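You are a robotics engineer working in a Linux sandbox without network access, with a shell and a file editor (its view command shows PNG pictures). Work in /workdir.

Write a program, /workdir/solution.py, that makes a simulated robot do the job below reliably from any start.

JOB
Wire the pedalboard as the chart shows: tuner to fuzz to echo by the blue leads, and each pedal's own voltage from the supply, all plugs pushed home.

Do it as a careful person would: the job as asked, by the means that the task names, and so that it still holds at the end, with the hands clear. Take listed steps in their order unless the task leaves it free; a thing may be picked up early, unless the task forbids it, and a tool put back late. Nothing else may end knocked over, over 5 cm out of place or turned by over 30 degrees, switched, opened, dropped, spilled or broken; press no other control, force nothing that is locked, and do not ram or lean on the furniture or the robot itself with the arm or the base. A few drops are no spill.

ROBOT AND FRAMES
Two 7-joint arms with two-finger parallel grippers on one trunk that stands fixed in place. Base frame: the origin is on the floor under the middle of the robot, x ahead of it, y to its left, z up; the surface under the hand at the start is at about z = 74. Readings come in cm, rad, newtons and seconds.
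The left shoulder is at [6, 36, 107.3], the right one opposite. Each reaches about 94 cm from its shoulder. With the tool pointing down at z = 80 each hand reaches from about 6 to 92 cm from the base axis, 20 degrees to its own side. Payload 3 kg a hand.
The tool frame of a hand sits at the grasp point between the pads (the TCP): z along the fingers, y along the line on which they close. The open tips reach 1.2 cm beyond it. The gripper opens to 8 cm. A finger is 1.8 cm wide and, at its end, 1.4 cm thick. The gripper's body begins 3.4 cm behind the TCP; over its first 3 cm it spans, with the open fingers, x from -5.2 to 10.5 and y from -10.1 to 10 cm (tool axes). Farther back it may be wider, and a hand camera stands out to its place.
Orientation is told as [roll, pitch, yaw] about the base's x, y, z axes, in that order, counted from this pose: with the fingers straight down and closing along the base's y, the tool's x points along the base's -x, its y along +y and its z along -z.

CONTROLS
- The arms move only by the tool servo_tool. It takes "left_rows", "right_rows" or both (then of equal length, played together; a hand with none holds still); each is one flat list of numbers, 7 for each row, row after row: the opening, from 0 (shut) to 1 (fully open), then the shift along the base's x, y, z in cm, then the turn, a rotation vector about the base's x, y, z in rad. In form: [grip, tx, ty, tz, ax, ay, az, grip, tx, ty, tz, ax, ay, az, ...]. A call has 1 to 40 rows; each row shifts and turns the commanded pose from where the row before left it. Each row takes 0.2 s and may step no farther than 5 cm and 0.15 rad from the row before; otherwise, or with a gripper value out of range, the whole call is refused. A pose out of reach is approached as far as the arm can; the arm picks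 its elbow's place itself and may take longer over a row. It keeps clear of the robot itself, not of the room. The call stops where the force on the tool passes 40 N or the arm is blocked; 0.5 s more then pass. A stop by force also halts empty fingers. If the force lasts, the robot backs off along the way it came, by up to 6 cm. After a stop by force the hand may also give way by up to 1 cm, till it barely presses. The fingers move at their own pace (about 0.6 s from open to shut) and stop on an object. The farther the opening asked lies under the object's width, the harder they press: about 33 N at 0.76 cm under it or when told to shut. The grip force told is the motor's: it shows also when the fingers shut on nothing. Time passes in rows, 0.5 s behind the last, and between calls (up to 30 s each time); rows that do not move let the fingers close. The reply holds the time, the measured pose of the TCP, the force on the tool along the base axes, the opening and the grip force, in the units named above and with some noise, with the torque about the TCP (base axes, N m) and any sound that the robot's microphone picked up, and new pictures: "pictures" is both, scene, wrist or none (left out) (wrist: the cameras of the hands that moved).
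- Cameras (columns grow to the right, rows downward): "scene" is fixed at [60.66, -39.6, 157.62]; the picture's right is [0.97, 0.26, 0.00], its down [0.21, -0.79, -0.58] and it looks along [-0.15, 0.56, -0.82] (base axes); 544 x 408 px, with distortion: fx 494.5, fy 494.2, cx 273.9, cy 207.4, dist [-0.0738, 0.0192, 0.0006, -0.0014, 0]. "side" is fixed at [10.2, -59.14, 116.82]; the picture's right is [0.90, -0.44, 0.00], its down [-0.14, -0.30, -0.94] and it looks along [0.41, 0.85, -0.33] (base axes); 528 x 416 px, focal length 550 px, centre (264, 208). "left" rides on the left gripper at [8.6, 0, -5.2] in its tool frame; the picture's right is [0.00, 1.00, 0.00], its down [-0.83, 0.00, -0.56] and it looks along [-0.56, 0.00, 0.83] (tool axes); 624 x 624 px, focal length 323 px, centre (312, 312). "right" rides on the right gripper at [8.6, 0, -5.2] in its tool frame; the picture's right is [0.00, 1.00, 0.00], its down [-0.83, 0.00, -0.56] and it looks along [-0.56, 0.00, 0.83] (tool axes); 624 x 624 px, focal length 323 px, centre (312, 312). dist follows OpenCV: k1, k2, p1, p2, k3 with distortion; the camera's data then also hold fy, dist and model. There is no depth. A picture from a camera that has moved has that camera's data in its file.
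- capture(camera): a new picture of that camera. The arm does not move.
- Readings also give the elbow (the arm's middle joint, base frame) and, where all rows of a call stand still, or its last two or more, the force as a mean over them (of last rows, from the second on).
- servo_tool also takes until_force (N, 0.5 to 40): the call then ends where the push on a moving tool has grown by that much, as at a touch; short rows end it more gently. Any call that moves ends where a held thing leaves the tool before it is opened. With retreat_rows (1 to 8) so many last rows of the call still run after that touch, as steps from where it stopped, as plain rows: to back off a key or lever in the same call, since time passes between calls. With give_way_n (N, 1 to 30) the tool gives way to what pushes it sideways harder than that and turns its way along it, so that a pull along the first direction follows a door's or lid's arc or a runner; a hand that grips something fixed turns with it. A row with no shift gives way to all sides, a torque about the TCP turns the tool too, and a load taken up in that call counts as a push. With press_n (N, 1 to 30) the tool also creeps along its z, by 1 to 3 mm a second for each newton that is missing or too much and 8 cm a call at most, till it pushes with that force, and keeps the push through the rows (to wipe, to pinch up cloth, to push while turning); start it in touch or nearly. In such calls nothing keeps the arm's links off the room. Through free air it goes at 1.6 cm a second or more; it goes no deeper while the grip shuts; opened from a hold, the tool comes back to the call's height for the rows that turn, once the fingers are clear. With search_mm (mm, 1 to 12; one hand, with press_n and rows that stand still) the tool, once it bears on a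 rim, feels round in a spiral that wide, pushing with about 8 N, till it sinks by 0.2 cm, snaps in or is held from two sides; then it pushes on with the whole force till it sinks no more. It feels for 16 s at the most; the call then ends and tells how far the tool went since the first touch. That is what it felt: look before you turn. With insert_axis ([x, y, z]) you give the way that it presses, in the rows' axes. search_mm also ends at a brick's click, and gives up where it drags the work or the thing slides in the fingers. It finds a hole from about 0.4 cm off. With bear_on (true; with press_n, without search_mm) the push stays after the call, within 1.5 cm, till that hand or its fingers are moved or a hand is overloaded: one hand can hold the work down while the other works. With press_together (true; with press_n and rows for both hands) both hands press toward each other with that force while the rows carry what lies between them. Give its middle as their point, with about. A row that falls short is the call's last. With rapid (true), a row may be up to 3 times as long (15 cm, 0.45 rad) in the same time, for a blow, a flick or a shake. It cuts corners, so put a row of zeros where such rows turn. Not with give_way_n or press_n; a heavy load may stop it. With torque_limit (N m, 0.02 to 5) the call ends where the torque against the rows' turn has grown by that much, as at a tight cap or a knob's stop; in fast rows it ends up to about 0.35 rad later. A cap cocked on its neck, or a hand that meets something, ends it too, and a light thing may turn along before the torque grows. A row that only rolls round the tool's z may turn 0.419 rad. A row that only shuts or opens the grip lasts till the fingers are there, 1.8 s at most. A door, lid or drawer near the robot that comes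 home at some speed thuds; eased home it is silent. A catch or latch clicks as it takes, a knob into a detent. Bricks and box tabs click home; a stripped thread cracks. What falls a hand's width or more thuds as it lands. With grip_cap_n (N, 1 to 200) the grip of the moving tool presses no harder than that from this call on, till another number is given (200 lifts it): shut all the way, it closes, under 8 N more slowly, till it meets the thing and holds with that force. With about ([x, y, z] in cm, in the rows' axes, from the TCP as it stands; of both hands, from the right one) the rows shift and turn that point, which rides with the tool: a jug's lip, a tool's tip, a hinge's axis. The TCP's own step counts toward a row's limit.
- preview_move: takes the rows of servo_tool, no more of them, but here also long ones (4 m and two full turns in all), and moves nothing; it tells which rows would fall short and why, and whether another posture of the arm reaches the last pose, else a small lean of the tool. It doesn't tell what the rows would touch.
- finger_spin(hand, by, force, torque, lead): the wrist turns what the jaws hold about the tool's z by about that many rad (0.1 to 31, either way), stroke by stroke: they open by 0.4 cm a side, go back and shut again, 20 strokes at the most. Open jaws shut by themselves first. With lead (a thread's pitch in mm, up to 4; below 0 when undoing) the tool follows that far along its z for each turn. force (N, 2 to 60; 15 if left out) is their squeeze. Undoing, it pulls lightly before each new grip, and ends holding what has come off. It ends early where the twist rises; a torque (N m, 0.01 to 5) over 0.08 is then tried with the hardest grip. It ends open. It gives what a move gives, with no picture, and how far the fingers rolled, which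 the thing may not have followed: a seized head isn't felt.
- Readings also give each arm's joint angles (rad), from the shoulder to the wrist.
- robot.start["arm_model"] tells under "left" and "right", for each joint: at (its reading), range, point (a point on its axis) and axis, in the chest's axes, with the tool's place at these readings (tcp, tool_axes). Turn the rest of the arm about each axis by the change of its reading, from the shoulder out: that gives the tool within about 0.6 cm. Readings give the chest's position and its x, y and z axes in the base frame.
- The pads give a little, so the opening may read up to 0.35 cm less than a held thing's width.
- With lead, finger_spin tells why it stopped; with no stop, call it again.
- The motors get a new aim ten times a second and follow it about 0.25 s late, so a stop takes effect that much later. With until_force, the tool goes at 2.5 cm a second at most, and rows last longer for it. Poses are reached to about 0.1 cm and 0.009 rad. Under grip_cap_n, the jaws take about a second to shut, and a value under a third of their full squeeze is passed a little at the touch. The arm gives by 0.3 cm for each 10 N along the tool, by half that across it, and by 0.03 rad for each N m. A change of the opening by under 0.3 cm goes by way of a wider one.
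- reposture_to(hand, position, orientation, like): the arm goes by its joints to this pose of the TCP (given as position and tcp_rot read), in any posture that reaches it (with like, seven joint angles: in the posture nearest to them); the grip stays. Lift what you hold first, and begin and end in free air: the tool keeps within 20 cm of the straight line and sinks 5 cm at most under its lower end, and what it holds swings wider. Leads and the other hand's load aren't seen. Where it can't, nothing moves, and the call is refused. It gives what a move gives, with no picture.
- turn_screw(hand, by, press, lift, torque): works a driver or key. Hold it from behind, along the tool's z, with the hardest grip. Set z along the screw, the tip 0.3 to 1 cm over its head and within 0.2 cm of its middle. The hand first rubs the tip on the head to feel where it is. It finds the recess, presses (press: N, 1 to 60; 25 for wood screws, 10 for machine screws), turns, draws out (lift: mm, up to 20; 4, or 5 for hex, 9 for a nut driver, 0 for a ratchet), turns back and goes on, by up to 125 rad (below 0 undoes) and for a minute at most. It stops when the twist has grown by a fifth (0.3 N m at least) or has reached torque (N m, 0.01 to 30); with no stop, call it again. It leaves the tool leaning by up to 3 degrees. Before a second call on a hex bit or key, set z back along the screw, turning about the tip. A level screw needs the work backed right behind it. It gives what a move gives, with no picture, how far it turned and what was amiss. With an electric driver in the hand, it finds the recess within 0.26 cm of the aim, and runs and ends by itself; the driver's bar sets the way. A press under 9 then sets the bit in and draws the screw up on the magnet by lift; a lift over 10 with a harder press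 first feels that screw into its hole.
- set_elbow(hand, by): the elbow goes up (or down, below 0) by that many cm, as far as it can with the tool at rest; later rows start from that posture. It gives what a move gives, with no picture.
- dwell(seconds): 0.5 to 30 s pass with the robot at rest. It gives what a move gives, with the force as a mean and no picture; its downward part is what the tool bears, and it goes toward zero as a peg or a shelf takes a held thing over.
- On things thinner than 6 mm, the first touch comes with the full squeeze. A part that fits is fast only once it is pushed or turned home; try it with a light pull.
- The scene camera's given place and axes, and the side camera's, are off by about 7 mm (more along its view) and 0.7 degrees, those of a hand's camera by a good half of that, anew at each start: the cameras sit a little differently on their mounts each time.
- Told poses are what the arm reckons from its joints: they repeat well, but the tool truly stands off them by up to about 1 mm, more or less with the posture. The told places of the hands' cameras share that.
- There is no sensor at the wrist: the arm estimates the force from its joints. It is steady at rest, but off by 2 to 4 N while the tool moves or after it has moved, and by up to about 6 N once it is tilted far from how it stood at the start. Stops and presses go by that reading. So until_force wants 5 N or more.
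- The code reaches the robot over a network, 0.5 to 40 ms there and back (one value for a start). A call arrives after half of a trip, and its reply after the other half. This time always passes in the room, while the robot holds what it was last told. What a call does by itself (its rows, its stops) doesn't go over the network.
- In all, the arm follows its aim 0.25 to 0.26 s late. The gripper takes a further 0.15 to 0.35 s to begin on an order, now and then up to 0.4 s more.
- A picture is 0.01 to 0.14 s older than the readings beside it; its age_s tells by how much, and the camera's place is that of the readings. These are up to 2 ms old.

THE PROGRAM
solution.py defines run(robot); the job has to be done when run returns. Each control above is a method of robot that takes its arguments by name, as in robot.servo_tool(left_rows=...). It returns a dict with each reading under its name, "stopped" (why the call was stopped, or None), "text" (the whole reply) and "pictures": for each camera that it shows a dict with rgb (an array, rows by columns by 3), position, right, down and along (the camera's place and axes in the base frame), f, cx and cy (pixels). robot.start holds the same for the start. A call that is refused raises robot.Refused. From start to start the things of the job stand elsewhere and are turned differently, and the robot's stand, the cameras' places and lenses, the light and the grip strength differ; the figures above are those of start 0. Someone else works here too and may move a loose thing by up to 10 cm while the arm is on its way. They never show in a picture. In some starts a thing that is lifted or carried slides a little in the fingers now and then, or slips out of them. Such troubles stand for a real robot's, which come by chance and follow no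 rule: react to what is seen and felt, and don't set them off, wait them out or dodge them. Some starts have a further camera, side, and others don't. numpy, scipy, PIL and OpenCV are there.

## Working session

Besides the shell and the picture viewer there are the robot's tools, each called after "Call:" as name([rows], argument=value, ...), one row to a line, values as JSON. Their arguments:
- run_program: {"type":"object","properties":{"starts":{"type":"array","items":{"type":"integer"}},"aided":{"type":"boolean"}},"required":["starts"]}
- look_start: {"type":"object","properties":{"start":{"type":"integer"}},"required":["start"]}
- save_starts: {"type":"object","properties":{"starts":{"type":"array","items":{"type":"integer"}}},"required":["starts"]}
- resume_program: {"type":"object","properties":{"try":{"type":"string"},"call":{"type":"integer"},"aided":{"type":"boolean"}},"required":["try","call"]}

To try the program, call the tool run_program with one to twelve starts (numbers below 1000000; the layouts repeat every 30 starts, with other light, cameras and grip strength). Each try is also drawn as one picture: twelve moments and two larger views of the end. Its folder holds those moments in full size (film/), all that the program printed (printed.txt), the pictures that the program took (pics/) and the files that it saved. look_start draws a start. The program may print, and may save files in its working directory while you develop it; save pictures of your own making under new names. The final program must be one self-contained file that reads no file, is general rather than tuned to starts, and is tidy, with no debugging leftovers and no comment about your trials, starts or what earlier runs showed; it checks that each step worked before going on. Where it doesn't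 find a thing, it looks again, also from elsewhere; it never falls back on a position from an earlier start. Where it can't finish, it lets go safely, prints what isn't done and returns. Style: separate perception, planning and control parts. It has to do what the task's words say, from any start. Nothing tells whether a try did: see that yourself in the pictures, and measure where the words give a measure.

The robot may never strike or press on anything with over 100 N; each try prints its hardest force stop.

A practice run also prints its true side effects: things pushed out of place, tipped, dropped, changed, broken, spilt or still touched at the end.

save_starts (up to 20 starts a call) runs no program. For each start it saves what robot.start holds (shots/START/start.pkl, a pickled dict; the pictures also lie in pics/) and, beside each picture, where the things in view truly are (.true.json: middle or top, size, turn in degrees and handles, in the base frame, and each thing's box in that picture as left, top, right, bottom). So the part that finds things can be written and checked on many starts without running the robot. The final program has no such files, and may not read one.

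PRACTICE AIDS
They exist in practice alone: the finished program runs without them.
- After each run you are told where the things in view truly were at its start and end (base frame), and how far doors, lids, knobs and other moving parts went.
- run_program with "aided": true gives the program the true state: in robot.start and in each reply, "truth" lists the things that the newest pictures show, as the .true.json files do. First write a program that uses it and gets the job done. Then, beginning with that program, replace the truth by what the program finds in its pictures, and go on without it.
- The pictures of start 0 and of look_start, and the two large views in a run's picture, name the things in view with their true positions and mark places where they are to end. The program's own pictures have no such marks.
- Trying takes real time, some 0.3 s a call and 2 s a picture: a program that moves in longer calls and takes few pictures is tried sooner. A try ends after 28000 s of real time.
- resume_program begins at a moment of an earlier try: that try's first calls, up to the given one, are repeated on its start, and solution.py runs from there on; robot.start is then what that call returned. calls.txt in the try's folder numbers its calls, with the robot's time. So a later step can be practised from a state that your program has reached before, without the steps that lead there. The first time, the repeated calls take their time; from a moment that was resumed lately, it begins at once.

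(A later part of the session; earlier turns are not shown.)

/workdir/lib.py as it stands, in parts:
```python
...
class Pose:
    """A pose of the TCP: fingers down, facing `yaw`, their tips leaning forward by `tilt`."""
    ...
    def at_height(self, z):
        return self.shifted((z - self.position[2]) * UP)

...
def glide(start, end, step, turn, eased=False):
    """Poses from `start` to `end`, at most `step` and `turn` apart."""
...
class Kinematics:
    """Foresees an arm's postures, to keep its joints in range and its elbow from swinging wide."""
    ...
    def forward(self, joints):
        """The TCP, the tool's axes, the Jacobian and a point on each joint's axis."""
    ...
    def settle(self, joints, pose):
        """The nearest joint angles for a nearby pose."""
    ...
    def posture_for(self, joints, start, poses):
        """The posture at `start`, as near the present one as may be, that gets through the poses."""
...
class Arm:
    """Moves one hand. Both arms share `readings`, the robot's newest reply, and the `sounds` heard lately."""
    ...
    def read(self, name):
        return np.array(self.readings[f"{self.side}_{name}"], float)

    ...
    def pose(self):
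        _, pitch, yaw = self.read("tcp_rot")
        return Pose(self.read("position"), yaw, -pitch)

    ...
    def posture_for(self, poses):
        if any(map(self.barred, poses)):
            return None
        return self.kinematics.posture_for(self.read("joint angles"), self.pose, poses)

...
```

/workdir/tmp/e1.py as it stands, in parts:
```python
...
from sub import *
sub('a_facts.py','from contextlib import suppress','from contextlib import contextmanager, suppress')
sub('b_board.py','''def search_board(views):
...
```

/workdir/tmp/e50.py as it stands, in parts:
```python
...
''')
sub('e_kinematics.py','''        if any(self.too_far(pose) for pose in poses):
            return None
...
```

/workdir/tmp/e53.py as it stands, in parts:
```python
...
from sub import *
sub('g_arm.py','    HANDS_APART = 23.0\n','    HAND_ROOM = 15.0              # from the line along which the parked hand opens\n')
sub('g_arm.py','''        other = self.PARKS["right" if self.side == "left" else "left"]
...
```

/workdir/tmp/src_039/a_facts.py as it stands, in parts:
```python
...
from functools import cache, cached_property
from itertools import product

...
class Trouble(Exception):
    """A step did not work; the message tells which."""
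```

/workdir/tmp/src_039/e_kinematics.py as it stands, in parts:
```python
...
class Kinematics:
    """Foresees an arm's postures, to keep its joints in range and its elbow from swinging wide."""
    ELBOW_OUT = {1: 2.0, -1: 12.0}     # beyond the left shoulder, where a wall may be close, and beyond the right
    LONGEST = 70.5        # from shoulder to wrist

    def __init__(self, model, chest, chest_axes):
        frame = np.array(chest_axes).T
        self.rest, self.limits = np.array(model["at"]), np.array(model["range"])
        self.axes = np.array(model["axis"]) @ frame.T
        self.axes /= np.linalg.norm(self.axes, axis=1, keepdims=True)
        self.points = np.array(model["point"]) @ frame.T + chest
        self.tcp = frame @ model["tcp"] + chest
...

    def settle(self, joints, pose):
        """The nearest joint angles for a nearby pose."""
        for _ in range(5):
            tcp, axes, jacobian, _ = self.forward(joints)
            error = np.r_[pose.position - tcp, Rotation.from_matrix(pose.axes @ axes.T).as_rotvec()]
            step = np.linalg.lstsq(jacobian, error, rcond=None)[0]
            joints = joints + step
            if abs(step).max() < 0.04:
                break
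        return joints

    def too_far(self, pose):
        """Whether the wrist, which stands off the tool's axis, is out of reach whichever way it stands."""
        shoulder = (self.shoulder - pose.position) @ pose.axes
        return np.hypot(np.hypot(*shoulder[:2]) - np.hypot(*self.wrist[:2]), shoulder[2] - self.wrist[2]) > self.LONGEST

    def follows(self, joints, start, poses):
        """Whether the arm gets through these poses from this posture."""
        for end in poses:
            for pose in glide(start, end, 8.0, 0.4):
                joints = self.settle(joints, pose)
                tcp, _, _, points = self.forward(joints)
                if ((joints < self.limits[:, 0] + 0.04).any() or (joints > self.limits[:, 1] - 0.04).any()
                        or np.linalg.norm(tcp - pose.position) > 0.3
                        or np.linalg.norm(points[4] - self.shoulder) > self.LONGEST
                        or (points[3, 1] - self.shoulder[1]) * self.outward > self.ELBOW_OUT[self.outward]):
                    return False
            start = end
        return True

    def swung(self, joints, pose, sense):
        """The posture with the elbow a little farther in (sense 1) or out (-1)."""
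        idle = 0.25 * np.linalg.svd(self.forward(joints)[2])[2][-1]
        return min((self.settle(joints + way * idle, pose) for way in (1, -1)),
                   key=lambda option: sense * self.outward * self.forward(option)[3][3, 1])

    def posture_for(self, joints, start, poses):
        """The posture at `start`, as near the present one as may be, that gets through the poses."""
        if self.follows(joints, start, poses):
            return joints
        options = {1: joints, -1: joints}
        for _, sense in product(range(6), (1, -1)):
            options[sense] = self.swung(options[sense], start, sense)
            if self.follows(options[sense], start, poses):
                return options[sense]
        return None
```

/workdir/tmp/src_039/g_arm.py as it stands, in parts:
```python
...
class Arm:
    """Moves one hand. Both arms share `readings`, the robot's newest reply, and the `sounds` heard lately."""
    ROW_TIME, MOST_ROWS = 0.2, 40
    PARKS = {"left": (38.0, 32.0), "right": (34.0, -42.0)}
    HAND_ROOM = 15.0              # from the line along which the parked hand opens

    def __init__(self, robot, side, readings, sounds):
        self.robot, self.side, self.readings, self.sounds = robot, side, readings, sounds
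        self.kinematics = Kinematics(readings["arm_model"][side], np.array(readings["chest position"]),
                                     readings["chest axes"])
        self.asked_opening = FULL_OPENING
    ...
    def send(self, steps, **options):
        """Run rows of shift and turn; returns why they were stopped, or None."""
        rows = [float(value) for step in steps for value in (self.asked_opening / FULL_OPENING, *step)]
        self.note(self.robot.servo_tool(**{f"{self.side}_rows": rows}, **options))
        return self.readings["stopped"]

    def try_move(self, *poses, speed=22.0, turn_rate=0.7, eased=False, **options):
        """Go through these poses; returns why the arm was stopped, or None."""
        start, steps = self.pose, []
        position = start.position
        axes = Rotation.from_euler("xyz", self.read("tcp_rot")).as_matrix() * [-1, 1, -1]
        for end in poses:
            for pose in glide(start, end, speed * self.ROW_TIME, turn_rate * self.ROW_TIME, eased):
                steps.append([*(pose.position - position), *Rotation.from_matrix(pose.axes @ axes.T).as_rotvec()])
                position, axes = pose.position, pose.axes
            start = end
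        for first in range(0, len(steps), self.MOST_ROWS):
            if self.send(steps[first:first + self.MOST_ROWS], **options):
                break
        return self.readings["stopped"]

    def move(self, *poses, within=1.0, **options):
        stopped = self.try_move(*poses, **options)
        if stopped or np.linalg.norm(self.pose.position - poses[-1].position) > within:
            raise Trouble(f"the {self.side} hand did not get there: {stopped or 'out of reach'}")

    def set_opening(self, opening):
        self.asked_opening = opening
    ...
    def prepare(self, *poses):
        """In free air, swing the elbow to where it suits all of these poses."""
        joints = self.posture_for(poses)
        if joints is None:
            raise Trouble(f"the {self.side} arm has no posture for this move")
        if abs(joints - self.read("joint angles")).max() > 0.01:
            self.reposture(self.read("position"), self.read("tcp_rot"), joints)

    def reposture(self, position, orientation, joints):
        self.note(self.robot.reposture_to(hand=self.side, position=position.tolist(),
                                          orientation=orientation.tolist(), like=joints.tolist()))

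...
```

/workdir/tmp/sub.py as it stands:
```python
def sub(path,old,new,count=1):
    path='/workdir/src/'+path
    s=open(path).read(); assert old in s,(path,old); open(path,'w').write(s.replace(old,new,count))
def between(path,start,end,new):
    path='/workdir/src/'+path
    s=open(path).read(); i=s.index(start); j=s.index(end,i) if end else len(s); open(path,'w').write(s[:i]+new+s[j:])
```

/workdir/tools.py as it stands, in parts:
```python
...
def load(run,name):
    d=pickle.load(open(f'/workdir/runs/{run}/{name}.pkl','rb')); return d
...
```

```bash
cd /workdir && cat > tmp/elb7.py <<'E'
import sys; sys.path.insert(0,'/workdir')
from lib import *
import pickle
np.set_printoptions(precision=2,suppress=True,linewidth=200)
rows,s=pickle.load(open('/workdir/tmp/elb2.pkl','rb'))
M=np.array([np.hypot(r['qs'][:,1],np.cos(r['qs'][:,2])).min() for r in rows])
print(len(M),[(t,(M<t).sum()) for t in (0.2,0.3,0.4,0.5,0.6,0.7,0.8)])
for i in np.argsort(M)[:40]:
    r=rows[i]; print(r['run'],r['t'],'m%.2f'%M[i],r['R'].sum(0),r['qs'][0],r['q1'],'err %.2f'%abs(r['qs'][-1]-r['q1']).max(),'y %.1f'%r['ey'])
R=[r for r in pickle.load(open('/workdir/tmp/elb5.pkl','rb')) if r]
for n,Qc,Ec,Qf,Ef,dq,st,poses in R:
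    if n==8 and Ef.max()>47:
        for p in poses: print(p.position,round(p.yaw,2),round(p.tilt,2))
        print(np.c_[Qc[1:],Ec]); print(np.c_[Qf[1:],Ef][::5])
E
python tmp/elb7.py
```

```text
4200 [(0.2, np.int64(11)), (0.3, np.int64(32)), (0.4, np.int64(85)), (0.5, np.int64(162)), (0.6, np.int64(279)), (0.7, np.int64(432)), (0.8, np.int64(665))]
037_start149 428.8 m0.08 [  7.32 -25.69   5.12  -0.12   0.05  -2.1 ] [ 1.48  0.3  -1.66  2.41  0.41  0.8   1.77] [ 1.17  0.35 -0.98  1.92  0.36  1.2   0.19] err 0.02 y 24.6
038_start171 150.1 m0.08 [-13.6    5.65 -32.03   0.     0.    -0.  ] [-0.61 -0.16  1.18  1.98  0.16  1.22  0.45] [-0.25  0.3   0.83  2.67 -0.71  0.34  1.17] err 0.24 y 33.8
038_start158 51.9 m0.13 [-11.65   1.52 -25.88  -0.     0.    -0.  ] [-0.9  -0.1   1.65  2.06  0.11  1.08  2.05] [-1.2  -0.5   2.25  2.46  0.85  0.52  1.69] err 0.08 y 15.3
038_start209 96.5 m0.14 [ -9.66  -1.39 -26.    -0.     0.    -0.  ] [ 1.85  0.37 -2.    2.22  0.37  1.1  -1.42] [ 0.96  0.31 -0.86  2.66  0.74  0.36 -1.64] err 0.02 y 27.3
037_start131 232.4 m0.17 [-1.29 14.18 -0.01  0.01 -0.    0.  ] [ 1.66  0.31 -1.31  2.08  0.38  1.16  0.1 ] [ 1.96  0.24 -1.83  2.27  0.27  1.11 -0.11] err 0.07 y 27.9
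038_start209 103.5 m0.17 [ 0.    0.   11.22  0.   -0.   -0.  ] [ 0.72  0.45 -0.53  2.63  1.07  0.25 -1.9 ] [ 1.92  0.19 -1.86  2.77  0.42  0.46 -1.41] err 0.02 y 30.0
037_start146 332.7 m0.19 [ 0.    0.    9.07 -0.    0.   -0.  ] [ 1.64  0.23 -1.28  2.62  0.46  0.51  1.75] [ 2.24  0.46 -1.94  2.56  0.59  0.85  1.65] err 0.07 y 22.4
037_start131 229.4 m0.19 [16.34 17.39  4.98 -0.17  0.19 -1.53] [ 2.33  0.68 -1.5   2.22  0.67  1.09  1.91] [ 1.59  0.25 -1.24  2.09  0.32  1.14  0.13] err 0.01 y 25.3
038_start150 293.8 m0.19 [ 14.83  15.99 -13.93  -0.03  -0.14   0.  ] [-0.73 -0.24  1.36  2.26  0.34  1.1   0.29] [-1.87 -0.53  2.17  2.22  0.68  0.73 -0.34] err 0.03 y 18.9
037_start120 264.3 m0.19 [ 0.    0.   11.52 -0.    0.   -0.  ] [-2.   -0.53  2.49  2.56  1.15  0.34 -0.72] [-1.2  -0.21  1.55  2.71  0.48  0.49 -0.23] err 0.06 y 27.0
038_start179 278.0 m0.19 [ 5.7   4.39 -0.04 -0.   -0.   -1.24] [ 1.69  0.51 -1.87  2.01  0.5   1.33  1.05] [ 1.17  0.23 -1.32  1.82  0.23  1.26 -0.06] err 0.01 y 30.7
037_start145 239.8 m0.20 [-0.65 14.12  0.07  0.01  0.   -0.  ] [ 1.46  0.3  -1.15  2.03  0.34  1.16  0.05] [ 1.48  0.07 -1.36  2.19  0.07  1.09 -0.02] err 0.02 y 33.0
037_start131 263.5 m0.21 [ 0.82 -0.9  18.44  0.    0.    0.  ] [ 1.42  0.42 -1.16  2.17  0.51  0.85 -0.41] [ 1.8   0.21 -1.59  1.9   0.22  1.25 -0.21] err 0.02 y 27.7
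037_start131 264.8 m0.21 [ 1.24 -0.03 -0.17 -0.    0.    0.3 ] [ 1.8   0.21 -1.59  1.9   0.22  1.25 -0.21] [ 1.64  0.3  -1.48  1.85  0.32  1.28  0.01] err 0.02 y 25.2
037_start120 268.7 m0.21 [ 0.    0.    9.02  0.   -0.    0.  ] [-1.2  -0.21  1.55  2.71  0.48  0.49 -0.23] [-0.76 -0.5   1.07  2.65  0.59  0.85 -0.33] err 0.02 y 22.6
037_start120 241.7 m0.21 [-10.71  -5.38   4.89   0.02   0.14   0.  ] [-1.64 -0.31  1.9   2.23  0.4   0.85 -0.15] [-0.78 -0.34  1.19  2.34  0.39  1.12  0.01] err 0.02 y 25.2
037_start145 243.3 m0.22 [  0.22 -31.35 -14.01  -0.04  -0.14  -0.32] [ 1.48  0.07 -1.36  2.19  0.07  1.09 -0.02] [ 1.35  0.66 -0.76  1.89  0.61  0.84 -0.15] err 0.01 y 13.7
037_start131 235.0 m0.23 [ -1.33 -28.02   0.06   0.    -0.     0.01] [ 1.96  0.24 -1.83  2.27  0.27  1.11 -0.11] [ 1.66  0.47 -1.14  1.89  0.52  1.24  0.26] err 0.01 y 18.0
038_start158 61.8 m0.23 [18.88 25.32 14.04 -0.08  0.11 -1.48] [-0.83 -0.38  1.87  2.54  0.68  0.6   1.83] [-0.51 -0.15  0.74  2.33  0.14  1.07  0.02] err 0.01 y 31.8
038_start179 437.6 m0.25 [-33.61  27.02  24.07  -0.01   0.25  -0.15] [ 1.13  0.92 -0.81  1.61  0.71  0.72  0.24] [ 2.37  1.02 -2.45  2.61  0.58  1.45 -0.44] err 0.28 y 15.8
038_start159 200.6 m0.25 [-1.03 -0.75 18.44  0.    0.    0.  ] [-0.18  0.33  1.08  2.21 -0.4   0.81 -1.33] [-0.4  -0.16  1.24  1.97  0.16  1.23 -1.71] err 0.02 y 27.9
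037_start149 425.1 m0.25 [0.   0.   9.01 0.   0.   0.  ] [ 0.96  0.39 -1.09  2.43  0.63  0.62  1.62] [ 1.48  0.3  -1.66  2.41  0.41  0.8   1.77] err 0.03 y 28.3
038_start150 309.9 m0.26 [-7.73 -3.08  4.94  0.03  0.15 -0.  ] [-1.43 -0.25  1.71  2.33  0.35  0.81 -0.11] [-0.83 -0.4   1.17  2.36  0.43  1.13 -0.09] err 0.02 y 23.9
037_start145 274.5 m0.26 [-0.61 14.11  0.   -0.   -0.    0.  ] [ 1.43  0.29 -1.11  2.02  0.32  1.16  0.06] [ 1.37  0.06 -1.25  2.18  0.07  1.09 -0.02] err 0.07 y 33.2
038_start150 359.4 m0.29 [ 1.61 23.92  4.96  0.02  0.15  0.01] [-1.21 -0.51  1.95  2.08  0.59  0.95  0.26] [-0.79 -0.36  1.13  2.37  0.39  1.12 -0.07] err 0.03 y 25.1
037_start149 535.5 m0.29 [-33.33  26.87  23.99  -0.02   0.25  -0.15] [ 1.12  0.9  -0.79  1.63  0.67  0.7   0.27] [ 2.4   1.   -2.47  2.61  0.56  1.44 -0.42] err 0.22 y 16.5
038_start171 168.3 m0.29 [ -0.17 -19.19 -14.05  -0.06  -0.12  -0.83] [-0.57 -0.4   0.95  2.45  0.4   1.11  0.03] [-0.22  0.5   0.97  2.25 -0.65  0.72  0.32] err 0.02 y 33.5
038_start150 308.8 m0.30 [ 0.    0.    9.07 -0.    0.   -0.  ] [-1.78 -0.46  2.11  2.34  0.66  0.66 -0.31] [-1.43 -0.25  1.71  2.33  0.35  0.81 -0.11] err 0.01 y 25.9
037_start120 250.7 m0.30 [ 11.18  22.35 -14.    -0.03  -0.15  -0.  ] [-0.88 -0.33  1.54  2.19  0.44  1.14  0.27] [-1.78 -0.42  2.06  2.39  0.66  0.65 -0.38] err 0.03 y 21.3
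038_start209 468.4 m0.30 [-33.5   27.02  24.    -0.02   0.25  -0.15] [ 1.16  0.93 -0.85  1.62  0.75  0.73  0.23] [ 2.39  1.01 -2.46  2.61  0.57  1.44 -0.43] err 0.23 y 16.3
037_start131 207.1 m0.30 [ -0.64 -20.4   -0.02  -0.     0.     1.57] [-0.4  -0.29  0.78  2.33  0.21  0.89  0.17] [ 1.63  0.36 -0.99  1.77  0.19  1.24  2.07] err 2.05 y 20.2
038_start179 93.1 m0.30 [ 0.47 -5.22 37.37  0.    0.    0.  ] [ 0.74  0.79 -0.65  2.11  0.93  0.42  0.05] [ 1.65  0.32 -1.67  1.96  0.26  1.11  0.55] err 0.03 y 26.3
038_start171 300.6 m0.30 [-14.19  -3.9  -31.92   0.     0.    -0.  ] [-0.92 -0.56  0.95  2.22  0.47  1.31 -0.24] [-1.36 -0.28  2.    2.83  0.94  0.31 -0.33] err 0.06 y 22.8
038_start150 335.9 m0.30 [-0.34  0.05 15.06  0.    0.    0.  ] [-1.25 -0.34  1.76  2.22  0.43  0.9   0.09] [-0.84 -0.36  1.25  2.01  0.36  1.27  0.13] err 0.01 y 24.3
038_start150 337.6 m0.30 [-0.6  -9.99 -0.06 -0.    0.   -0.  ] [-0.84 -0.36  1.25  2.01  0.36  1.27  0.13] [-1.15 -0.35  1.69  1.81  0.36  1.3   0.3 ] err 0.01 y 21.8
037_start126 383.9 m0.30 [ -5.81 -17.7  -14.02  -0.09  -0.06  -1.97] [-0.97 -0.52  1.26  2.35  0.58  1.19 -0.09] [-1.4  -0.36  2.21  2.38  0.5   0.6  -1.57] err 0.03 y 19.3
038_start179 95.8 m0.31 [  5.04 -19.5    0.08  -0.    -0.    -0.5 ] [ 1.65  0.32 -1.67  1.96  0.26  1.11  0.55] [ 1.28  0.5  -1.11  1.57  0.41  1.22  0.27] err 0.01 y 20.6
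037_start145 524.3 m0.31 [-25.48  33.07  24.04   0.02   0.25   0.1 ] [ 1.35  0.81 -0.83  1.81  0.77  0.63  0.04] [ 2.36  1.02 -2.45  2.6   0.58  1.46 -0.44] err 0.29 y 15.6
038_start158 43.7 m0.31 [ -3.46 -33.04  -0.08  -0.    -0.     1.54] [-0.3  -0.38  0.41  2.44  0.16  1.06 -0.19] [-0.9  -0.1   1.65  2.06  0.11  1.08  2.05] err 0.43 y 27.8
037_start146 337.2 m0.31 [ 13.62 -14.8    4.92  -0.1    0.08  -1.84] [ 2.13  0.61 -1.84  2.54  0.76  0.95  1.53] [ 1.25  0.51 -0.96  1.75  0.48  1.28  0.1 ] err 0.01 y 19.4
[46.27  5.66 87.  ] -1.79 0.0
[46.27  5.66 75.47] -1.79 0.0
[46.27  5.66 83.  ] -1.79 0.0
[45.94 10.14 96.  ] -1.79 0.38
[ 45.83  11.64 114.5 ] -1.79 0.5
[ 55.37  32.02 114.5 ] -0.12 0.5
[ 55.37  32.02 107.  ] -0.12 0.5
[48.46 35.27 94.  ] -0.12 0.25
[44.53 38.16 81.  ] -0.12 0.0
[53.96 37.02 75.57] -0.12 0.0
[[ 0.01 -0.08  0.33  2.38  0.01  0.95 -0.13 33.3 ]
 [ 0.06 -0.03  0.37  2.41 -0.03  0.84 -0.34 32.65]
 [ 0.1   0.04  0.4   2.43 -0.08  0.72 -0.56 31.88]
 [ 0.13  0.13  0.44  2.42 -0.14  0.63 -0.77 30.99]
 [ 0.16  0.24  0.47  2.38 -0.21  0.55 -0.99 30.01]
 [ 0.21  0.4   0.39  2.36 -0.36  0.43 -0.89 28.93]
 [ 0.29  0.55  0.29  2.31 -0.48  0.33 -0.8  27.18]
 [ 0.16  0.35  0.45  2.37 -0.34  0.47 -0.9  29.64]
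 [-0.18  0.15  0.75  2.48  0.16  0.5  -1.36 32.36]
 [-0.45 -0.12  0.95  2.49  0.7   0.75 -1.82 30.44]
 [-0.46 -0.3   0.88  2.43  0.8   0.98 -1.87 28.38]
 [-0.45 -0.41  0.79  2.36  0.82  1.18 -1.86 27.65]
 [-0.45 -0.46  0.7   2.27  0.82  1.34 -1.83 27.6 ]
 [-0.51 -0.55  0.68  2.35  0.88  1.24 -1.64 26.19]
 [-0.58 -0.61  0.69  2.41  0.92  1.13 -1.43 24.56]
 [-0.67 -0.66  0.73  2.45  0.93  1.02 -1.2  22.72]
 [-0.78 -0.69  0.8   2.45  0.92  0.91 -0.94 20.74]
 [-0.93 -0.72  0.89  2.44  0.88  0.83 -0.65 18.65]
 [-0.94 -0.61  1.03  2.54  0.98  0.62 -0.73 20.06]
 [-0.97 -0.56  1.08  2.64  0.97  0.6  -0.76 20.68]
 [-1.05 -0.47  1.19  2.72  0.94  0.53 -0.78 22.26]
 [-1.39 -0.27  1.52  2.74  0.77  0.39 -0.69 26.71]
 [-2.15 -0.29  2.26  2.71  0.76  0.33 -0.72 27.63]
 [-2.33 -0.47  2.45  2.53  0.89  0.38 -0.79 25.16]
 [-2.41 -0.62  2.53  2.35  0.93  0.43 -0.8  23.7 ]]
[[-0.03 -0.11  0.3   2.35  0.05  1.04  0.03 33.74]
 [ 0.03 -0.06  0.35  2.4  -0.    0.91 -0.22 33.03]
 [ 0.08  0.01  0.39  2.42 -0.06  0.77 -0.47 32.19]
 [ 0.12  0.12  0.44  2.42 -0.13  0.64 -0.73 31.2 ]
 [ 0.14  0.25  0.48  2.38 -0.22  0.55 -0.99 30.09]
 [ 0.23  0.43  0.37  2.35 -0.39  0.41 -0.86 28.53]
 [ 0.25  0.48  0.33  2.34 -0.43  0.37 -0.83 27.98]
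 [ 0.12  0.31  0.48  2.4  -0.24  0.46 -0.99 30.26]
 [-0.17  0.1   0.74  2.49  0.3   0.53 -1.48 32.06]
 [-0.23 -0.13  0.72  2.48  0.68  0.77 -1.8  31.18]
 [-0.23 -0.29  0.64  2.42  0.73  1.01 -1.81 30.58]
 [-0.24 -0.38  0.56  2.33  0.74  1.21 -1.79 30.49]
 [-0.28 -0.46  0.52  2.34  0.77  1.2  -1.64 29.92]
 [-0.37 -0.53  0.53  2.42  0.81  1.06 -1.38 28.46]
 [-0.48 -0.58  0.59  2.46  0.81  0.91 -1.1  26.56]
 [-0.64 -0.6   0.69  2.47  0.76  0.79 -0.77 24.33]
 [-0.75 -0.57  0.8   2.51  0.74  0.65 -0.57 23.38]
 [-0.76 -0.47  0.87  2.6   0.78  0.5  -0.61 24.82]
 [-0.78 -0.41  0.91  2.69  0.76  0.47 -0.62 25.71]
 [-0.87 -0.29  0.99  2.76  0.68  0.4  -0.6  27.84]
 [-1.27 -0.02  1.27  2.79  0.12  0.26 -0.24 35.46]
 [-0.95  0.31  0.75  2.67 -0.72  0.32  0.35 45.21]
 [-0.76  0.52  0.59  2.44 -0.85  0.38  0.47 47.58]]
```

```bash
cd /workdir && cat > tmp/elb8.py <<'E'
import sys; sys.path.insert(0,'/workdir')
from lib import *
import pickle,time
np.set_printoptions(precision=2,suppress=True,linewidth=200)
R=[r for r in pickle.load(open('/workdir/tmp/elb5.pkl','rb')) if r]
rows,s=pickle.load(open('/workdir/tmp/elb2.pkl','rb')); K=Kinematics(s['arm_model']['left'],np.array(s['chest position']),s['chest axes'])
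def mid(q,pose):
    tcp,axes,J,_=K.forward(q)
    e=np.r_[pose.position-tcp,Rotation.from_matrix(pose.axes@axes.T).as_rotvec()]
    st=np.linalg.lstsq(J,e,rcond=None)[0]
    st=np.linalg.lstsq(K.forward(q+st/2)[2],e,rcond=None)[0]
    return K.settle(q+st,pose)
def trace(f,q,st,poses,step,turn):
    Q=[q]; E=[]
    for end in poses:
        for p in glide(st,end,step,turn):
            q=f(q,p); Q.append(q); E.append(K.forward(q)[3][3,1])
        st=end
    return np.array(Q),np.array(E)
R=R[::2]
for name,f,step in (('euler',K.settle,8),('euler',K.settle,4),('mid',mid,8),('mid',mid,5)):
    t=time.time(); out=[]
    for n,Qc,Ec,Qf,Ef,dq,st,poses in R:
        Q,E=trace(f,Qc[0],st,poses,step,step/20); out.append((E.max(),Ef.max(),abs(Q[-1]-Qf[-1]).max()))
    A=np.array(out); print(name,step,'%.1fs'%(time.time()-t),'missed',((A[:,0]<38)&(A[:,1]>39)).sum(),'diverged',(A[:,2]>0.6).sum(),np.percentile(A[:,2],[50,90,99]))
class P:
    def __init__(s,p,a): s.position,s.axes=p,a
for name,f in (('euler',K.settle),('mid',mid)):
    out=[]
    for r in rows:
        q=r['qs'][0]; pos,ax,_,_=K.forward(q)
        if len(r['R'])<2: continue
        for x in r['R']:
            pos=pos+x[:3]; ax=Rotation.from_rotvec(x[3:]).as_matrix()@ax; q=f(q,P(pos,ax))
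        out.append((abs(q-r['q1']).max(),K.forward(q)[3][3,1]-r['ay']))
    A=np.array(out); print(name,np.percentile(A[:,0],[50,90,99,99.9,100]),np.percentile(A[:,1],[0,0.1,1,50,99,99.9,100]))
E
python tmp/elb8.py
```

```text
euler 8 5.1s missed 15 diverged 22 [0.05 0.16 2.02]
euler 4 8.7s missed 7 diverged 14 [0.02 0.09 1.94]
mid 8 5.8s missed 3 diverged 12 [0.01 0.06 3.54]
mid 5 8.8s missed 0 diverged 8 [0.01 0.06 1.86]
euler [ 0.01  0.03  0.11  0.37 89.94] [-1.37 -0.76 -0.37  0.03  1.34  7.82 18.19]
mid [0.01 0.03 0.1  0.31 2.02] [-1.13 -0.82 -0.45  0.02  1.18  6.99 18.11]
```

```bash
cd /workdir && cat > tmp/elb9.py <<'E'
exec(open('/workdir/tmp/elb8.py').read().split('R=R[::2]')[0])
class P:
    def __init__(s,p,a): s.position,s.axes=p,a
for r in rows:
    q=r['qs'][0]; pos,ax,_,_=K.forward(q); E=[]; Q=[]
    for x in r['R']:
        pos=pos+x[:3]; ax=Rotation.from_rotvec(x[3:]).as_matrix()@ax; q=mid(q,P(pos,ax)); E.append(K.forward(q)[3][3,1]); Q.append(q)
    if max(E)>39 or abs(E[-1]-r['ay'])>3:
        print(r['run'],r['t'],'T%.1f n%d'%(r['T'],len(r['R'])),'max %.1f end %.1f act %.1f'%(max(E),E[-1],r['ay']),r['R'].sum(0),r['qs'][0],q,r['q1'],'lim %.2f'%max((K.limits[:,0]-Q).max(),(Q-K.limits[:,1]).max()))
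E
python tmp/elb9.py
```

```text
037_start120 45.4 T4.8 n17 max 31.6 end 29.9 act 11.8 [ -1.58 -22.53  -0.02   0.01  -0.01   1.32] [-0.04 -0.44  0.52  2.46  0.25  1.07  0.29] [-0.19  0.08  1.1   2.03 -0.08  1.08  2.25] [-0.9  -0.92  1.43  1.95  0.9   1.45  1.58] lim 0.18
037_start128 258.3 T8.5 n40 max 39.7 end 39.7 act 39.4 [-0.27  3.09 19.24  0.   -0.   -0.17] [ 0.33 -0.09 -0.31  2.56 -0.04  0.67  1.63] [ 0.3  -0.37 -0.31  2.29 -0.12  1.21  1.46] [ 0.28 -0.38 -0.29  2.29 -0.11  1.22  1.45] lim -0.46
037_start128 262.8 T4.5 n20 max 39.4 end 36.5 act 36.6 [  7.55 -10.23  -0.15   0.    -0.01  -1.52] [ 0.28 -0.38 -0.29  2.29 -0.11  1.22  1.45] [ 0.53 -0.12 -0.36  2.04 -0.04  1.21  0.07] [ 0.54 -0.12 -0.37  2.05 -0.04  1.2   0.07] lim -0.64
037_start131 207.1 T5.1 n20 max 33.0 end 31.2 act 20.2 [ -0.64 -20.4   -0.02  -0.     0.     1.57] [-0.4  -0.29  0.78  2.33  0.21  0.89  0.17] [-0.14  0.39  1.03  1.75 -0.44  1.31  2.5 ] [ 1.63  0.36 -0.99  1.77  0.19  1.24  2.07] lim 0.42
037_start131 615.0 T2.7 n11 max 24.0 end 21.8 act 16.2 [-23.97  33.93  23.85   0.     0.25   0.05] [ 1.41  0.81 -0.86  1.84  0.75  0.63  0.14] [ 2.59  0.89 -2.6   2.62  0.43  1.35 -0.29] [ 2.39  1.01 -2.46  2.61  0.57  1.45 -0.44] lim -0.26
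037_start145 524.3 T2.9 n11 max 24.3 end 21.3 act 15.6 [-25.48  33.07  24.04   0.02   0.25   0.1 ] [ 1.35  0.81 -0.83  1.81  0.77  0.63  0.04] [ 2.57  0.9  -2.58  2.62  0.44  1.36 -0.3 ] [ 2.36  1.02 -2.45  2.6   0.58  1.46 -0.44] lim -0.28
037_start146 525.2 T3.7 n13 max 28.5 end 24.2 act 16.4 [-30.91  38.45  23.98   0.01   0.25   0.04] [ 1.17  0.96 -0.73  1.45  0.63  0.75  0.27] [ 2.68  0.86 -2.66  2.63  0.37  1.32 -0.22] [ 2.39  1.   -2.46  2.61  0.56  1.44 -0.43] lim -0.17
037_start149 535.5 T3.1 n12 max 28.9 end 22.4 act 16.5 [-33.33  26.87  23.99  -0.02   0.25  -0.15] [ 1.12  0.9  -0.79  1.63  0.67  0.7   0.27] [ 2.61  0.88 -2.61  2.62  0.41  1.34 -0.27] [ 2.4   1.   -2.47  2.61  0.56  1.44 -0.42] lim -0.25
038_start153 813.9 T2.8 n11 max 39.5 end 39.5 act 39.1 [-29.36  26.95  24.04  -0.     0.25  -0.05] [ 0.42  0.59  0.06  1.83 -0.32  0.52  0.78] [ 0.2  -0.75 -0.06  2.65 -0.04  1.25  0.17] [ 0.17 -0.76 -0.04  2.65 -0.03  1.25  0.15] lim -0.39
038_start158 416.6 T2.3 n9 max 39.7 end 39.7 act 39.2 [-19.13  24.01  24.01   0.01   0.25   0.12] [ 0.42  0.35  0.07  2.25 -0.38  0.33  0.71] [ 0.2  -0.76 -0.07  2.65 -0.05  1.25  0.17] [ 0.18 -0.76 -0.05  2.65 -0.03  1.25  0.15] lim -0.37
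038_start164 499.1 T2.8 n11 max 39.1 end 39.1 act 38.8 [-30.32  26.64  23.94   0.     0.26  -0.  ] [ 0.4   0.61  0.07  1.81 -0.3   0.51  0.7 ] [ 0.18 -0.75 -0.04  2.65 -0.03  1.25  0.15] [ 0.16 -0.76 -0.03  2.65 -0.02  1.25  0.15] lim -0.39
038_start167 254.7 T2.6 n10 max 39.5 end 39.5 act 39.8 [ 4.43 17.9  -0.08 -0.    0.   -0.62] [ 0.66 -0.2  -0.14  2.3  -0.04  1.04  1.94] [ 0.57 -0.27 -0.43  2.34 -0.13  1.05  1.  ] [ 0.6  -0.27 -0.46  2.34 -0.14  1.05  1.01] lim -0.16
038_start167 263.0 T3.8 n16 max 39.4 end 31.7 act 31.5 [ -9.52  -0.13 -25.98  -0.     0.    -0.01] [ 0.6  -0.27 -0.46  2.34 -0.14  1.05  1.  ] [ 0.61  0.15 -0.39  2.8   0.27  0.22  0.73] [ 0.63  0.15 -0.41  2.8   0.28  0.22  0.72] lim -0.24
038_start169 524.5 T3.1 n13 max 26.2 end 22.7 act 16.1 [-31.1   37.59  24.03  -0.     0.25  -0.06] [ 1.21  1.   -0.81  1.45  0.69  0.79  0.35] [ 2.63  0.88 -2.62  2.63  0.4   1.34 -0.26] [ 2.38  1.01 -2.46  2.61  0.57  1.45 -0.43] lim -0.23
038_start171 732.3 T2.5 n10 max 39.4 end 39.4 act 39.0 [-13.69  29.64  23.89   0.01   0.25   0.07] [ 0.43  0.33  0.19  2.28 -0.55  0.37  1.03] [ 0.19 -0.75 -0.06  2.65 -0.04  1.25  0.16] [ 0.17 -0.76 -0.04  2.65 -0.02  1.24  0.15] lim -0.35
038_start175 448.6 T2.7 n11 max 39.2 end 39.2 act 38.9 [-25.74  33.11  23.91   0.02   0.25   0.09] [ 0.46  0.59  0.12  1.84 -0.37  0.51  0.77] [ 0.18 -0.75 -0.04  2.64 -0.03  1.25  0.16] [ 0.17 -0.76 -0.04  2.65 -0.02  1.25  0.14] lim -0.39
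038_start179 437.6 T3.0 n12 max 27.1 end 21.3 act 15.8 [-33.61  27.02  24.07  -0.01   0.25  -0.15] [ 1.13  0.92 -0.81  1.61  0.71  0.72  0.24] [ 2.57  0.9  -2.58  2.62  0.44  1.36 -0.3 ] [ 2.37  1.02 -2.45  2.61  0.58  1.45 -0.44] lim -0.28
038_start199 478.6 T3.2 n13 max 26.9 end 23.1 act 15.7 [-31.    37.57  24.02  -0.02   0.25  -0.07] [ 1.21  1.   -0.81  1.45  0.67  0.8   0.36] [ 2.64  0.87 -2.63  2.63  0.39  1.34 -0.25] [ 2.36  1.02 -2.45  2.61  0.58  1.45 -0.44] lim -0.22
038_start209 468.4 T2.9 n12 max 24.8 end 20.6 act 16.3 [-33.5   27.02  24.    -0.02   0.25  -0.15] [ 1.16  0.93 -0.85  1.62  0.75  0.73  0.23] [ 2.55  0.91 -2.56  2.62  0.46  1.37 -0.31] [ 2.39  1.01 -2.46  2.61  0.57  1.44 -0.43] lim -0.30
```

```bash
cd /workdir && python - <<'E'
import sys; sys.path.insert(0,'tmp')
from sub import *
between('e_kinematics.py','    def settle(','    def too_far(','''    def settle(self, joints, pose):
        """The joint angles at a nearby pose, when the arm turns them as little as it can on its way there."""
        for _ in range(4):
            tcp, axes, jacobian, _ = self.forward(joints)
            error = np.r_[pose.position - tcp, Rotation.from_matrix(pose.axes @ axes.T).as_rotvec()]
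            step = np.linalg.lstsq(jacobian, error, rcond=None)[0]
            if abs(step).max() < 0.04:
                return joints + step
            joints = joints + np.linalg.lstsq(self.forward(joints + step / 2)[2], error, rcond=None)[0]
        return joints

    def width(self, elbow):
        """How much farther out this place is than the elbow should be."""
        return (elbow[1] - self.shoulder[1]) * self.outward - self.ELBOW_OUT[self.outward]

    def tame_steps(self, joints, way):
        """All steps of this way; but if the elbow would swing well out on it, only those before it begins to."""
        postures = list(accumulate(way, self.settle, initial=joints))[1:]
        widths = np.array([self.width(self.forward(posture)[3][3]) for posture in postures])
        return len(way) if widths.max() < self.SLACK else int(np.argmax(widths > 0))

''')
sub('e_kinematics.py','''    LONGEST = 70.5 ''','''    SLACK = 2.0           # by so much the elbow may miss that
    LONGEST = 70.5 ''')
sub('e_kinematics.py','glide(start, end, 8.0, 0.4)','glide(start, end, 5.0, 0.25)')
sub('e_kinematics.py','''                        or np.linalg.norm(tcp - pose.position) > 0.3
                        or np.linalg.norm(points[4] - self.shoulder) > self.LONGEST
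                        or (points[3, 1] - self.shoulder[1]) * self.outward > self.ELBOW_OUT[self.outward]):
''','''                        or np.linalg.norm(tcp - pose.position) > 0.3 or self.width(points[3]) > 0
                        or np.linalg.norm(points[4] - self.shoulder) > self.LONGEST):
''')
sub('e_kinematics.py','key=lambda option: sense * self.outward * self.forward(option)[3][3, 1])','key=lambda option: sense * self.width(self.forward(option)[3][3]))')
sub('e_kinematics.py','''            if self.follows(options[sense], start, poses):
''','''            if self.follows(options[sense], start, (start, *poses)):
''')
sub('a_facts.py','from itertools import product','from itertools import accumulate, product')
between('g_arm.py','    def try_move(','    def move(','''    def try_move(self, *poses, speed=22.0, turn_rate=0.7, eased=False, **options):
        """Go through these poses, tucking the elbow in where it would swing wide; returns why the arm was stopped."""
        way = [pose for start, end in zip((self.pose, *poses), poses)
               for pose in glide(start, end, speed * self.ROW_TIME, turn_rate * self.ROW_TIME, eased)]
        position, steps, tucks = self.pose.position, [], 0
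        axes = Rotation.from_euler("xyz", self.read("tcp_rot")).as_matrix() * [-1, 1, -1]
        for pose in way:
            steps.append([*(pose.position - position), *Rotation.from_matrix(pose.axes @ axes.T).as_rotvec()])
            position, axes = pose.position, pose.axes
        while way:
            count = self.kinematics.tame_steps(self.read("joint angles"), way[:self.MOST_ROWS])
            if count and (stopped := self.send(steps[:count], **options)):
                return stopped
            if count < min(len(way), self.MOST_ROWS):
                if (tucks := tucks + 1) > self.MOST_TUCKS:
                    raise Trouble(f"the {self.side} elbow would swing too wide")
                self.swing_to(self.kinematics.swung(self.read("joint angles"), self.pose, 1))
            del way[:count], steps[:count]
        return None

''')
sub('g_arm.py','ROW_TIME, MOST_ROWS = 0.2, 40','ROW_TIME, MOST_ROWS, MOST_TUCKS = 0.2, 40, 10')
sub('g_arm.py','''            self.reposture(self.read("position"), self.read("tcp_rot"), joints)

''','''            self.swing_to(joints)

    def swing_to(self, joints):
        self.reposture(self.read("position"), self.read("tcp_rot"), joints)

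''')
E
python build.py && time python t13.py > tmp/plan_40.txt; diff <(sed 's/ [0-9]*s |/ |/' tmp/plan_39.txt) <(sed 's/ [0-9]*s |/ |/' tmp/plan_40.txt); grep -o ' [0-9]*s |' tmp/plan_39.txt | tr -d '\n|'; echo;  grep -o ' [0-9]*s |' tmp/plan_40.txt | tr -d '\n|'
```

```text
9c9
< 8 a2u2u2a2 L16 R-30 l 7.1 CORD0.6 1,8 c0.5>LAY land -28 | C-1(4,14)[0.0 0.0 1.5] B-1(15,20)[0.0 0.0 0.8] D-1(-20,14)[0.0 0.7 0.1] A+1(-30,9)[0.1 0.0 0.7]
---
> 8 a2u2u2a2 L16 R-30 l 6.9 CORD0.6 1,8 c0.3>LAY land -26 | C-1(4,14)[0.0 0.0 1.5] B-1(15,20)[0.0 0.0 0.8] D-1(-20,14)[0.0 0.7 0.1] A+1(-30,9)[0.1 0.0 0.7]
 7s  6s  7s  7s  7s  7s  7s  6s  7s  7s  8s  6s  17s  6s  6s  7s  6s  7s  6s  7s  6s  7s  6s  6s  6s  7s  7s  7s  7s  7s 
 6s  6s  6s  6s  6s  6s  6s  6s  7s  7s  6s  5s  6s  5s  5s  6s  5s  6s  5s  6s  5s  5s  5s  5s  6s  5s  6s  5s  6s  6s 
real	1m56.461s
user	3m48.283s
sys	0m0.536s
```

```bash
cd /workdir && cat > tmp/elb10.py <<'E'
import sys; sys.path.insert(0,'/workdir')
from lib import *
import pickle,time
np.set_printoptions(precision=2,suppress=True,linewidth=200)
R=[r for r in pickle.load(open('/workdir/tmp/elb5.pkl','rb')) if r]
rows,s=pickle.load(open('/workdir/tmp/elb2.pkl','rb')); K=Kinematics(s['arm_model']['left'],np.array(s['chest position']),s['chest axes'])
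p0=Pose(np.array([64.94,20.37,79.11]),0.107,0.147)
R.append((211,[np.array([0.93, 0.745, -0.628, 2.018, 0.785, 0.478, -0.133])],0,0,np.array([45.]),0,p0,[p0.at_height(83),Pose(np.array([59.5,23.9,96.0]),0.107,0.147),Pose(np.array([56.9,25.5,107]),0.107,0.147)]))
for n,Qc,Ec,Qf,Ef,dq,st,poses in R:
    if Ef.max()<39.8: continue
    q=Qc[0]; here=st; log=[]; top=0
    for end in poses:
        way=glide(here,end,2.4,0.14); tucks=0
        while way:
            c=K.tame_steps(q,way[:40])
            for p in way[:c]:
                for pp in glide(here,p,1.0,0.05): q=K.settle(q,pp); top=max(top,K.forward(q)[3][3,1])
                here=p
            if c<min(len(way),40):
                tucks+=1
                if tucks>10: log.append('FAIL'); break
                y0=K.forward(q)[3][3,1]; q=K.swung(q,here,1); log.append('z%.0f %.1f>%.1f q1 %.1f'%(here.position[2],y0,K.forward(q)[3][3,1],q[0]))
            del way[:c]
    print(n,'%.1f -> %.1f'%(Ef.max(),top),log)
E
python tmp/elb10.py
```

```text
0 40.1 -> 40.0 ['z81 40.0>38.0 q1 -0.4']
2 40.2 -> 38.6 ['z81 38.1>37.1 q1 -0.4']
2 40.0 -> 37.5 ['z108 36.9>34.7 q1 0.2', 'z108 37.2>34.6 q1 0.1']
5 45.0 -> 39.8 ['z94 37.7>36.5 q1 -1.0', 'z94 36.5>35.7 q1 -0.8', 'z92 37.2>36.3 q1 -0.6']
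6 41.7 -> 39.9 ['z80 39.9>38.0 q1 -0.4']
8 41.6 -> 39.3 ['z81 38.8>37.1 q1 -0.4']
8 48.0 -> 33.8 ['z88 33.3>32.1 q1 -1.2', 'z88 32.1>30.3 q1 -1.3']
8 44.8 -> 39.8 ['z81 39.7>38.1 q1 -0.5', 'z81 38.1>36.8 q1 -0.4', 'z80 39.8>38.1 q1 -0.3']
8 40.4 -> 38.9 ['z81 38.9>37.8 q1 -0.3']
8 43.9 -> 39.9 ['z81 39.9>38.7 q1 -0.7', 'z81 38.7>37.8 q1 -0.5']
9 42.0 -> 39.1 ['z87 37.1>35.6 q1 -0.6']
10 45.6 -> 39.8 ['z88 37.2>36.9 q1 -0.8', 'z88 36.9>36.6 q1 -0.6', 'z81 39.8>38.4 q1 -0.3']
11 40.7 -> 40.0 []
11 45.6 -> 39.9 ['z88 38.0>36.9 q1 -0.8', 'z88 36.9>36.1 q1 -0.7', 'z85 37.7>36.7 q1 -0.5']
13 40.0 -> 38.9 ['z88 36.6>36.0 q1 -0.5']
13 40.5 -> 31.0 ['z92 31.0>29.5 q1 -1.0']
15 47.7 -> 39.9 ['z103 35.9>35.8 q1 -1.1', 'z103 35.8>35.8 q1 -0.9', 'z100 37.4>36.9 q1 -0.7', 'z94 39.9>38.6 q1 -0.5', 'z94 38.6>37.5 q1 -0.3']
18 41.9 -> 40.1 ['z81 40.1>37.9 q1 -0.4']
19 44.2 -> 33.3 []
25 42.3 -> 41.1 ['z81 41.1>38.9 q1 -0.4']
27 40.6 -> 39.0 ['z90 38.1>36.3 q1 -0.5']
211 45.0 -> 39.9 ['z100 37.5>35.7 q1 1.6', 'z100 35.7>35.0 q1 1.4', 'z100 35.0>34.8 q1 1.3', 'z103 37.5>36.6 q1 1.1']
```

```bash
cd /workdir && python - <<'E'
import sys; sys.path.insert(0,'tmp')
from sub import *
sub('e_kinematics.py','SLACK = 2.0 ','SLACK = 1.5 ')
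E
python build.py && python - <<'E'
import pickle
s=pickle.load(open('/workdir/tmp/elb.pkl','rb'))[0][3]
import json
m=json.loads(json.dumps(s['arm_model'],default=lambda a:a.tolist()))
open('/workdir/solution.py','w').write(open('/workdir/lib.py').read()+'''

def run(robot):
    readings=dict(robot.start); readings.setdefault("arm_model",%r)
    arm=Arm(robot,"left",readings,set()); arm.asked_opening=0.0
    note=arm.note
    def loud(reply):
        note(reply); print(reply["t"],reply["left_position"],reply["left_joint angles"],reply["left_elbow"],reply["stopped"],"LEANT" if "leant" in reply["text"] else "")
    arm.note=loud
    p=arm.pose; print(p,readings["left_joint angles"])
    poses=p.at_height(83),Pose(np.array([59.5,23.9,96.0]),0.107,0.147),Pose(np.array([56.9,25.5,107]),0.107,0.147)
    print("follows",arm.kinematics.follows(arm.read("joint angles"),p,poses))
    arm.move(*poses,speed=12.0,within=4.0)
'''%m)
E
```

```text
(no output)
```

Call:
resume_program(try="039_start211", call=39)

```text
start 211: the program crashed; ended at 95 s after 11 calls; force stops 0; side effects: pb patch1 is still touched; pb power2 is still touched; picture: runs/042_start211/film.png
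truly, at the start (base frame, cm): blue patch lead middle [49.8, 21.6, 74.3]; patch plug middle [48.3, 33.1, 74.7], turned -3.0 degrees; patch plug middle [52.5, 32.8, 74.7], turned -3.0 degrees; blue patch lead middle [66.4, 14.4, 74.4]; patch plug middle [66.4, 2.9, 74.7], turned 170.0 degrees; patch plug middle [62.3, 3.5, 74.7], turned 168.0 degrees; black power lead middle [64.3, 16.2, 74.4]; power plug middle [61.1, 26.3, 74.5], turned 6.0 degrees; power plug middle [65.8, 26.4, 74.6], turned 6.0 degrees; black power lead middle [57.0, 1.3, 74.3]; power plug middle [64.1, -6.4, 74.5], turned -148.0 degrees; power plug middle [60.6, -8.6, 74.5], turned -148.0 degrees; door lever middle [33.9, 55.1, 102.1], turned to -0.0 degrees (shut 0.0, open 40.0); fuse middle [57.5, -18.4, 76.0], turned -90.0 degrees; door middle [5.0, 55.1, 99.9], turned to 0.0 degrees (shut 0.0, open 100.0); small valve middle [63.4, -18.4, 78.2], turned -30.0 degrees
truly, at the end (base frame, cm): blue patch lead middle [49.8, 21.6, 74.3]; patch plug middle [48.3, 33.1, 74.7], turned -3.0 degrees; patch plug middle [52.5, 32.8, 74.7], turned -3.0 degrees; blue patch lead middle [58.7, 24.4, 92.7]; patch plug middle [60.4, 24.5, 79.9], turned -174.0 degrees; patch plug middle [53.2, 23.8, 83.4], turned -173.0 degrees; black power lead middle [60.4, 24.4, 92.1]; power plug middle [59.6, 23.2, 81.1], turned 59.0 degrees; power plug middle [61.6, 26.6, 82.5], turned 59.0 degrees; black power lead middle [50.9, -6.9, 74.3]; power plug middle [60.3, -0.9, 74.5], turned -73.0 degrees; power plug middle [60.9, -6.9, 74.6], turned -67.0 degrees; pedalboard middle [76.9, 16.8, 77.9], turned -91.0 degrees; door lever middle [33.9, 55.1, 102.1], turned to -0.0 degrees (shut 0.0, open 40.0); wiring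 chart middle [91.4, 2.8, 87.7], turned -88.0 degrees
truly, parts that move: door lever turns from 0 (shut) to 40 (open) degrees: -0 at the start, -0 to -0 on the way, -0 at the end; door turns from 0 (shut) to 100 (open) degrees: 0 at the start, 0 to 0 on the way, 0 at the end
Pose(position=array([64.97, 20.46, 75.43]), yaw=np.float64(0.108), tilt=np.float64(0.142)) [0.853, 0.81, -0.539, 1.981, 0.81, 0.424, -0.15]
follows False
82.9 [58.47, 24.34, 100.35] [1.574, -0.037, -1.346, 2.304, -0.124, 0.71, 0.414] [14.01, 35.3, 138.91] None 
84.9 [58.46, 24.32, 100.33] [1.388, -0.021, -1.159, 2.306, -0.096, 0.709, 0.396] [13.9, 34.8, 139.0] None 
85.7 [58.46, 24.32, 100.33] [1.388, -0.021, -1.159, 2.306, -0.096, 0.709, 0.396] [13.9, 34.8, 139.0] None 
86.9 [58.46, 24.33, 100.33] [1.388, -0.021, -1.159, 2.306, -0.096, 0.709, 0.396] [13.9, 34.8, 139.0] None 
88.0 [58.46, 24.32, 100.33] [1.388, -0.021, -1.159, 2.306, -0.096, 0.709, 0.396] [13.9, 34.8, 139.0] None 
89.2 [58.46, 24.32, 100.33] [1.388, -0.021, -1.159, 2.306, -0.096, 0.709, 0.396] [13.9, 34.8, 139.0] None 
90.3 [58.46, 24.32, 100.33] [1.388, -0.021, -1.159, 2.306, -0.096, 0.709, 0.396] [13.9, 34.8, 139.0] None 
91.4 [58.46, 24.32, 100.33] [1.388, -0.021, -1.159, 2.306, -0.096, 0.709, 0.396] [13.9, 34.8, 139.0] None 
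92.6 [58.46, 24.32, 100.33] [1.388, -0.021, -1.159, 2.306, -0.096, 0.709, 0.396] [13.9, 34.8, 139.0] None 
93.7 [58.46, 24.32, 100.33] [1.388, -0.021, -1.159, 2.306, -0.096, 0.709, 0.396] [13.9, 34.8, 139.0] None 
94.8 [58.46, 24.32, 100.33] [1.388, -0.021, -1.159, 2.306, -0.096, 0.709, 0.396] [13.9, 34.8, 139.0] None 
Traceback (most recent call last):
  File "solution.py", line 2390, in run
    arm.move(*poses,speed=12.0,within=4.0)
    ~~~~~~~~^^^^^^^^^^^^^^^^^^^^^^^^^^^^^^
  File "solution.py", line 1766, in move
    stopped = self.try_move(*poses, **options)
  File "solution.py", line 1760, in try_move
    raise Trouble(f"the {self.side} elbow would swing too wide")
<run_path>.Trouble: the left elbow would swing too wide
```

```bash
cd /workdir && python - <<'E'
s=open('tmp/elb10.py').read()
s=s.replace("y0=K.forward(q)[3][3,1]; q=K.swung(q,here,1);","y0=K.forward(q)[3][3,1]; q2=K.posture_for(q,here,way[c:c+40])\n                if q2 is None: log.append('NONE z%.0f'%here.position[2]); break\n                log.append('dq %.1f'%abs(q2-q).max()); q=q2;")
open('tmp/elb10.py','w').write(s)
E
python tmp/elb10.py
```

```text
0 40.1 -> 37.0 ['dq 0.3', 'z88 36.7>34.8 q1 -0.4']
2 40.2 -> 38.1 ['dq 0.3', 'z81 38.1>36.3 q1 -0.2']
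2 40.0 -> 37.5 ['dq 0.3', 'z108 36.9>32.2 q1 0.0']
5 45.0 -> 38.2 ['dq 0.7', 'z94 37.7>35.0 q1 -0.5']
6 41.7 -> 38.0 ['dq 0.3', 'z81 38.0>34.9 q1 -0.2']
8 41.6 -> 38.8 ['dq 0.3', 'z81 38.8>35.6 q1 -0.3']
8 48.0 -> 33.8 ['dq 0.3', 'z88 33.3>30.3 q1 -1.3']
8 44.8 -> 37.8 ['dq 0.3', 'z85 35.9>34.7 q1 -0.6', 'dq 0.3', 'z81 37.6>35.2 q1 -0.1']
8 40.4 -> 38.9 ['dq 0.3', 'z81 38.9>36.7 q1 -0.2']
8 43.9 -> 37.8 ['NONE z83', 'NONE z83']
9 42.0 -> 39.5 ['NONE z87']
10 45.6 -> 37.6 ['dq 0.7', 'z88 37.2>36.3 q1 -0.2']
11 40.7 -> 38.9 ['NONE z81']
11 45.6 -> 38.2 ['dq 0.7', 'z88 38.0>35.2 q1 -0.3']
13 40.0 -> 37.5 ['dq 0.4', 'z88 36.6>35.6 q1 -0.3']
13 40.5 -> 31.0 ['dq 0.1', 'z92 31.0>29.5 q1 -1.0']
15 47.7 -> 39.4 ['dq 0.9', 'z103 35.9>35.8 q1 -0.4', 'dq 0.1', 'z81 39.4>37.3 q1 -0.1']
18 41.9 -> 37.9 ['dq 0.3', 'z88 37.2>34.9 q1 -0.5']
19 44.2 -> 33.3 []
25 42.3 -> 38.9 ['dq 0.3', 'z88 38.9>36.0 q1 -0.5']
27 40.6 -> 38.1 ['dq 0.3', 'z90 38.1>34.9 q1 -0.4']
211 45.0 -> 37.6 ['dq 1.0', 'z100 37.5>34.4 q1 0.7']
```

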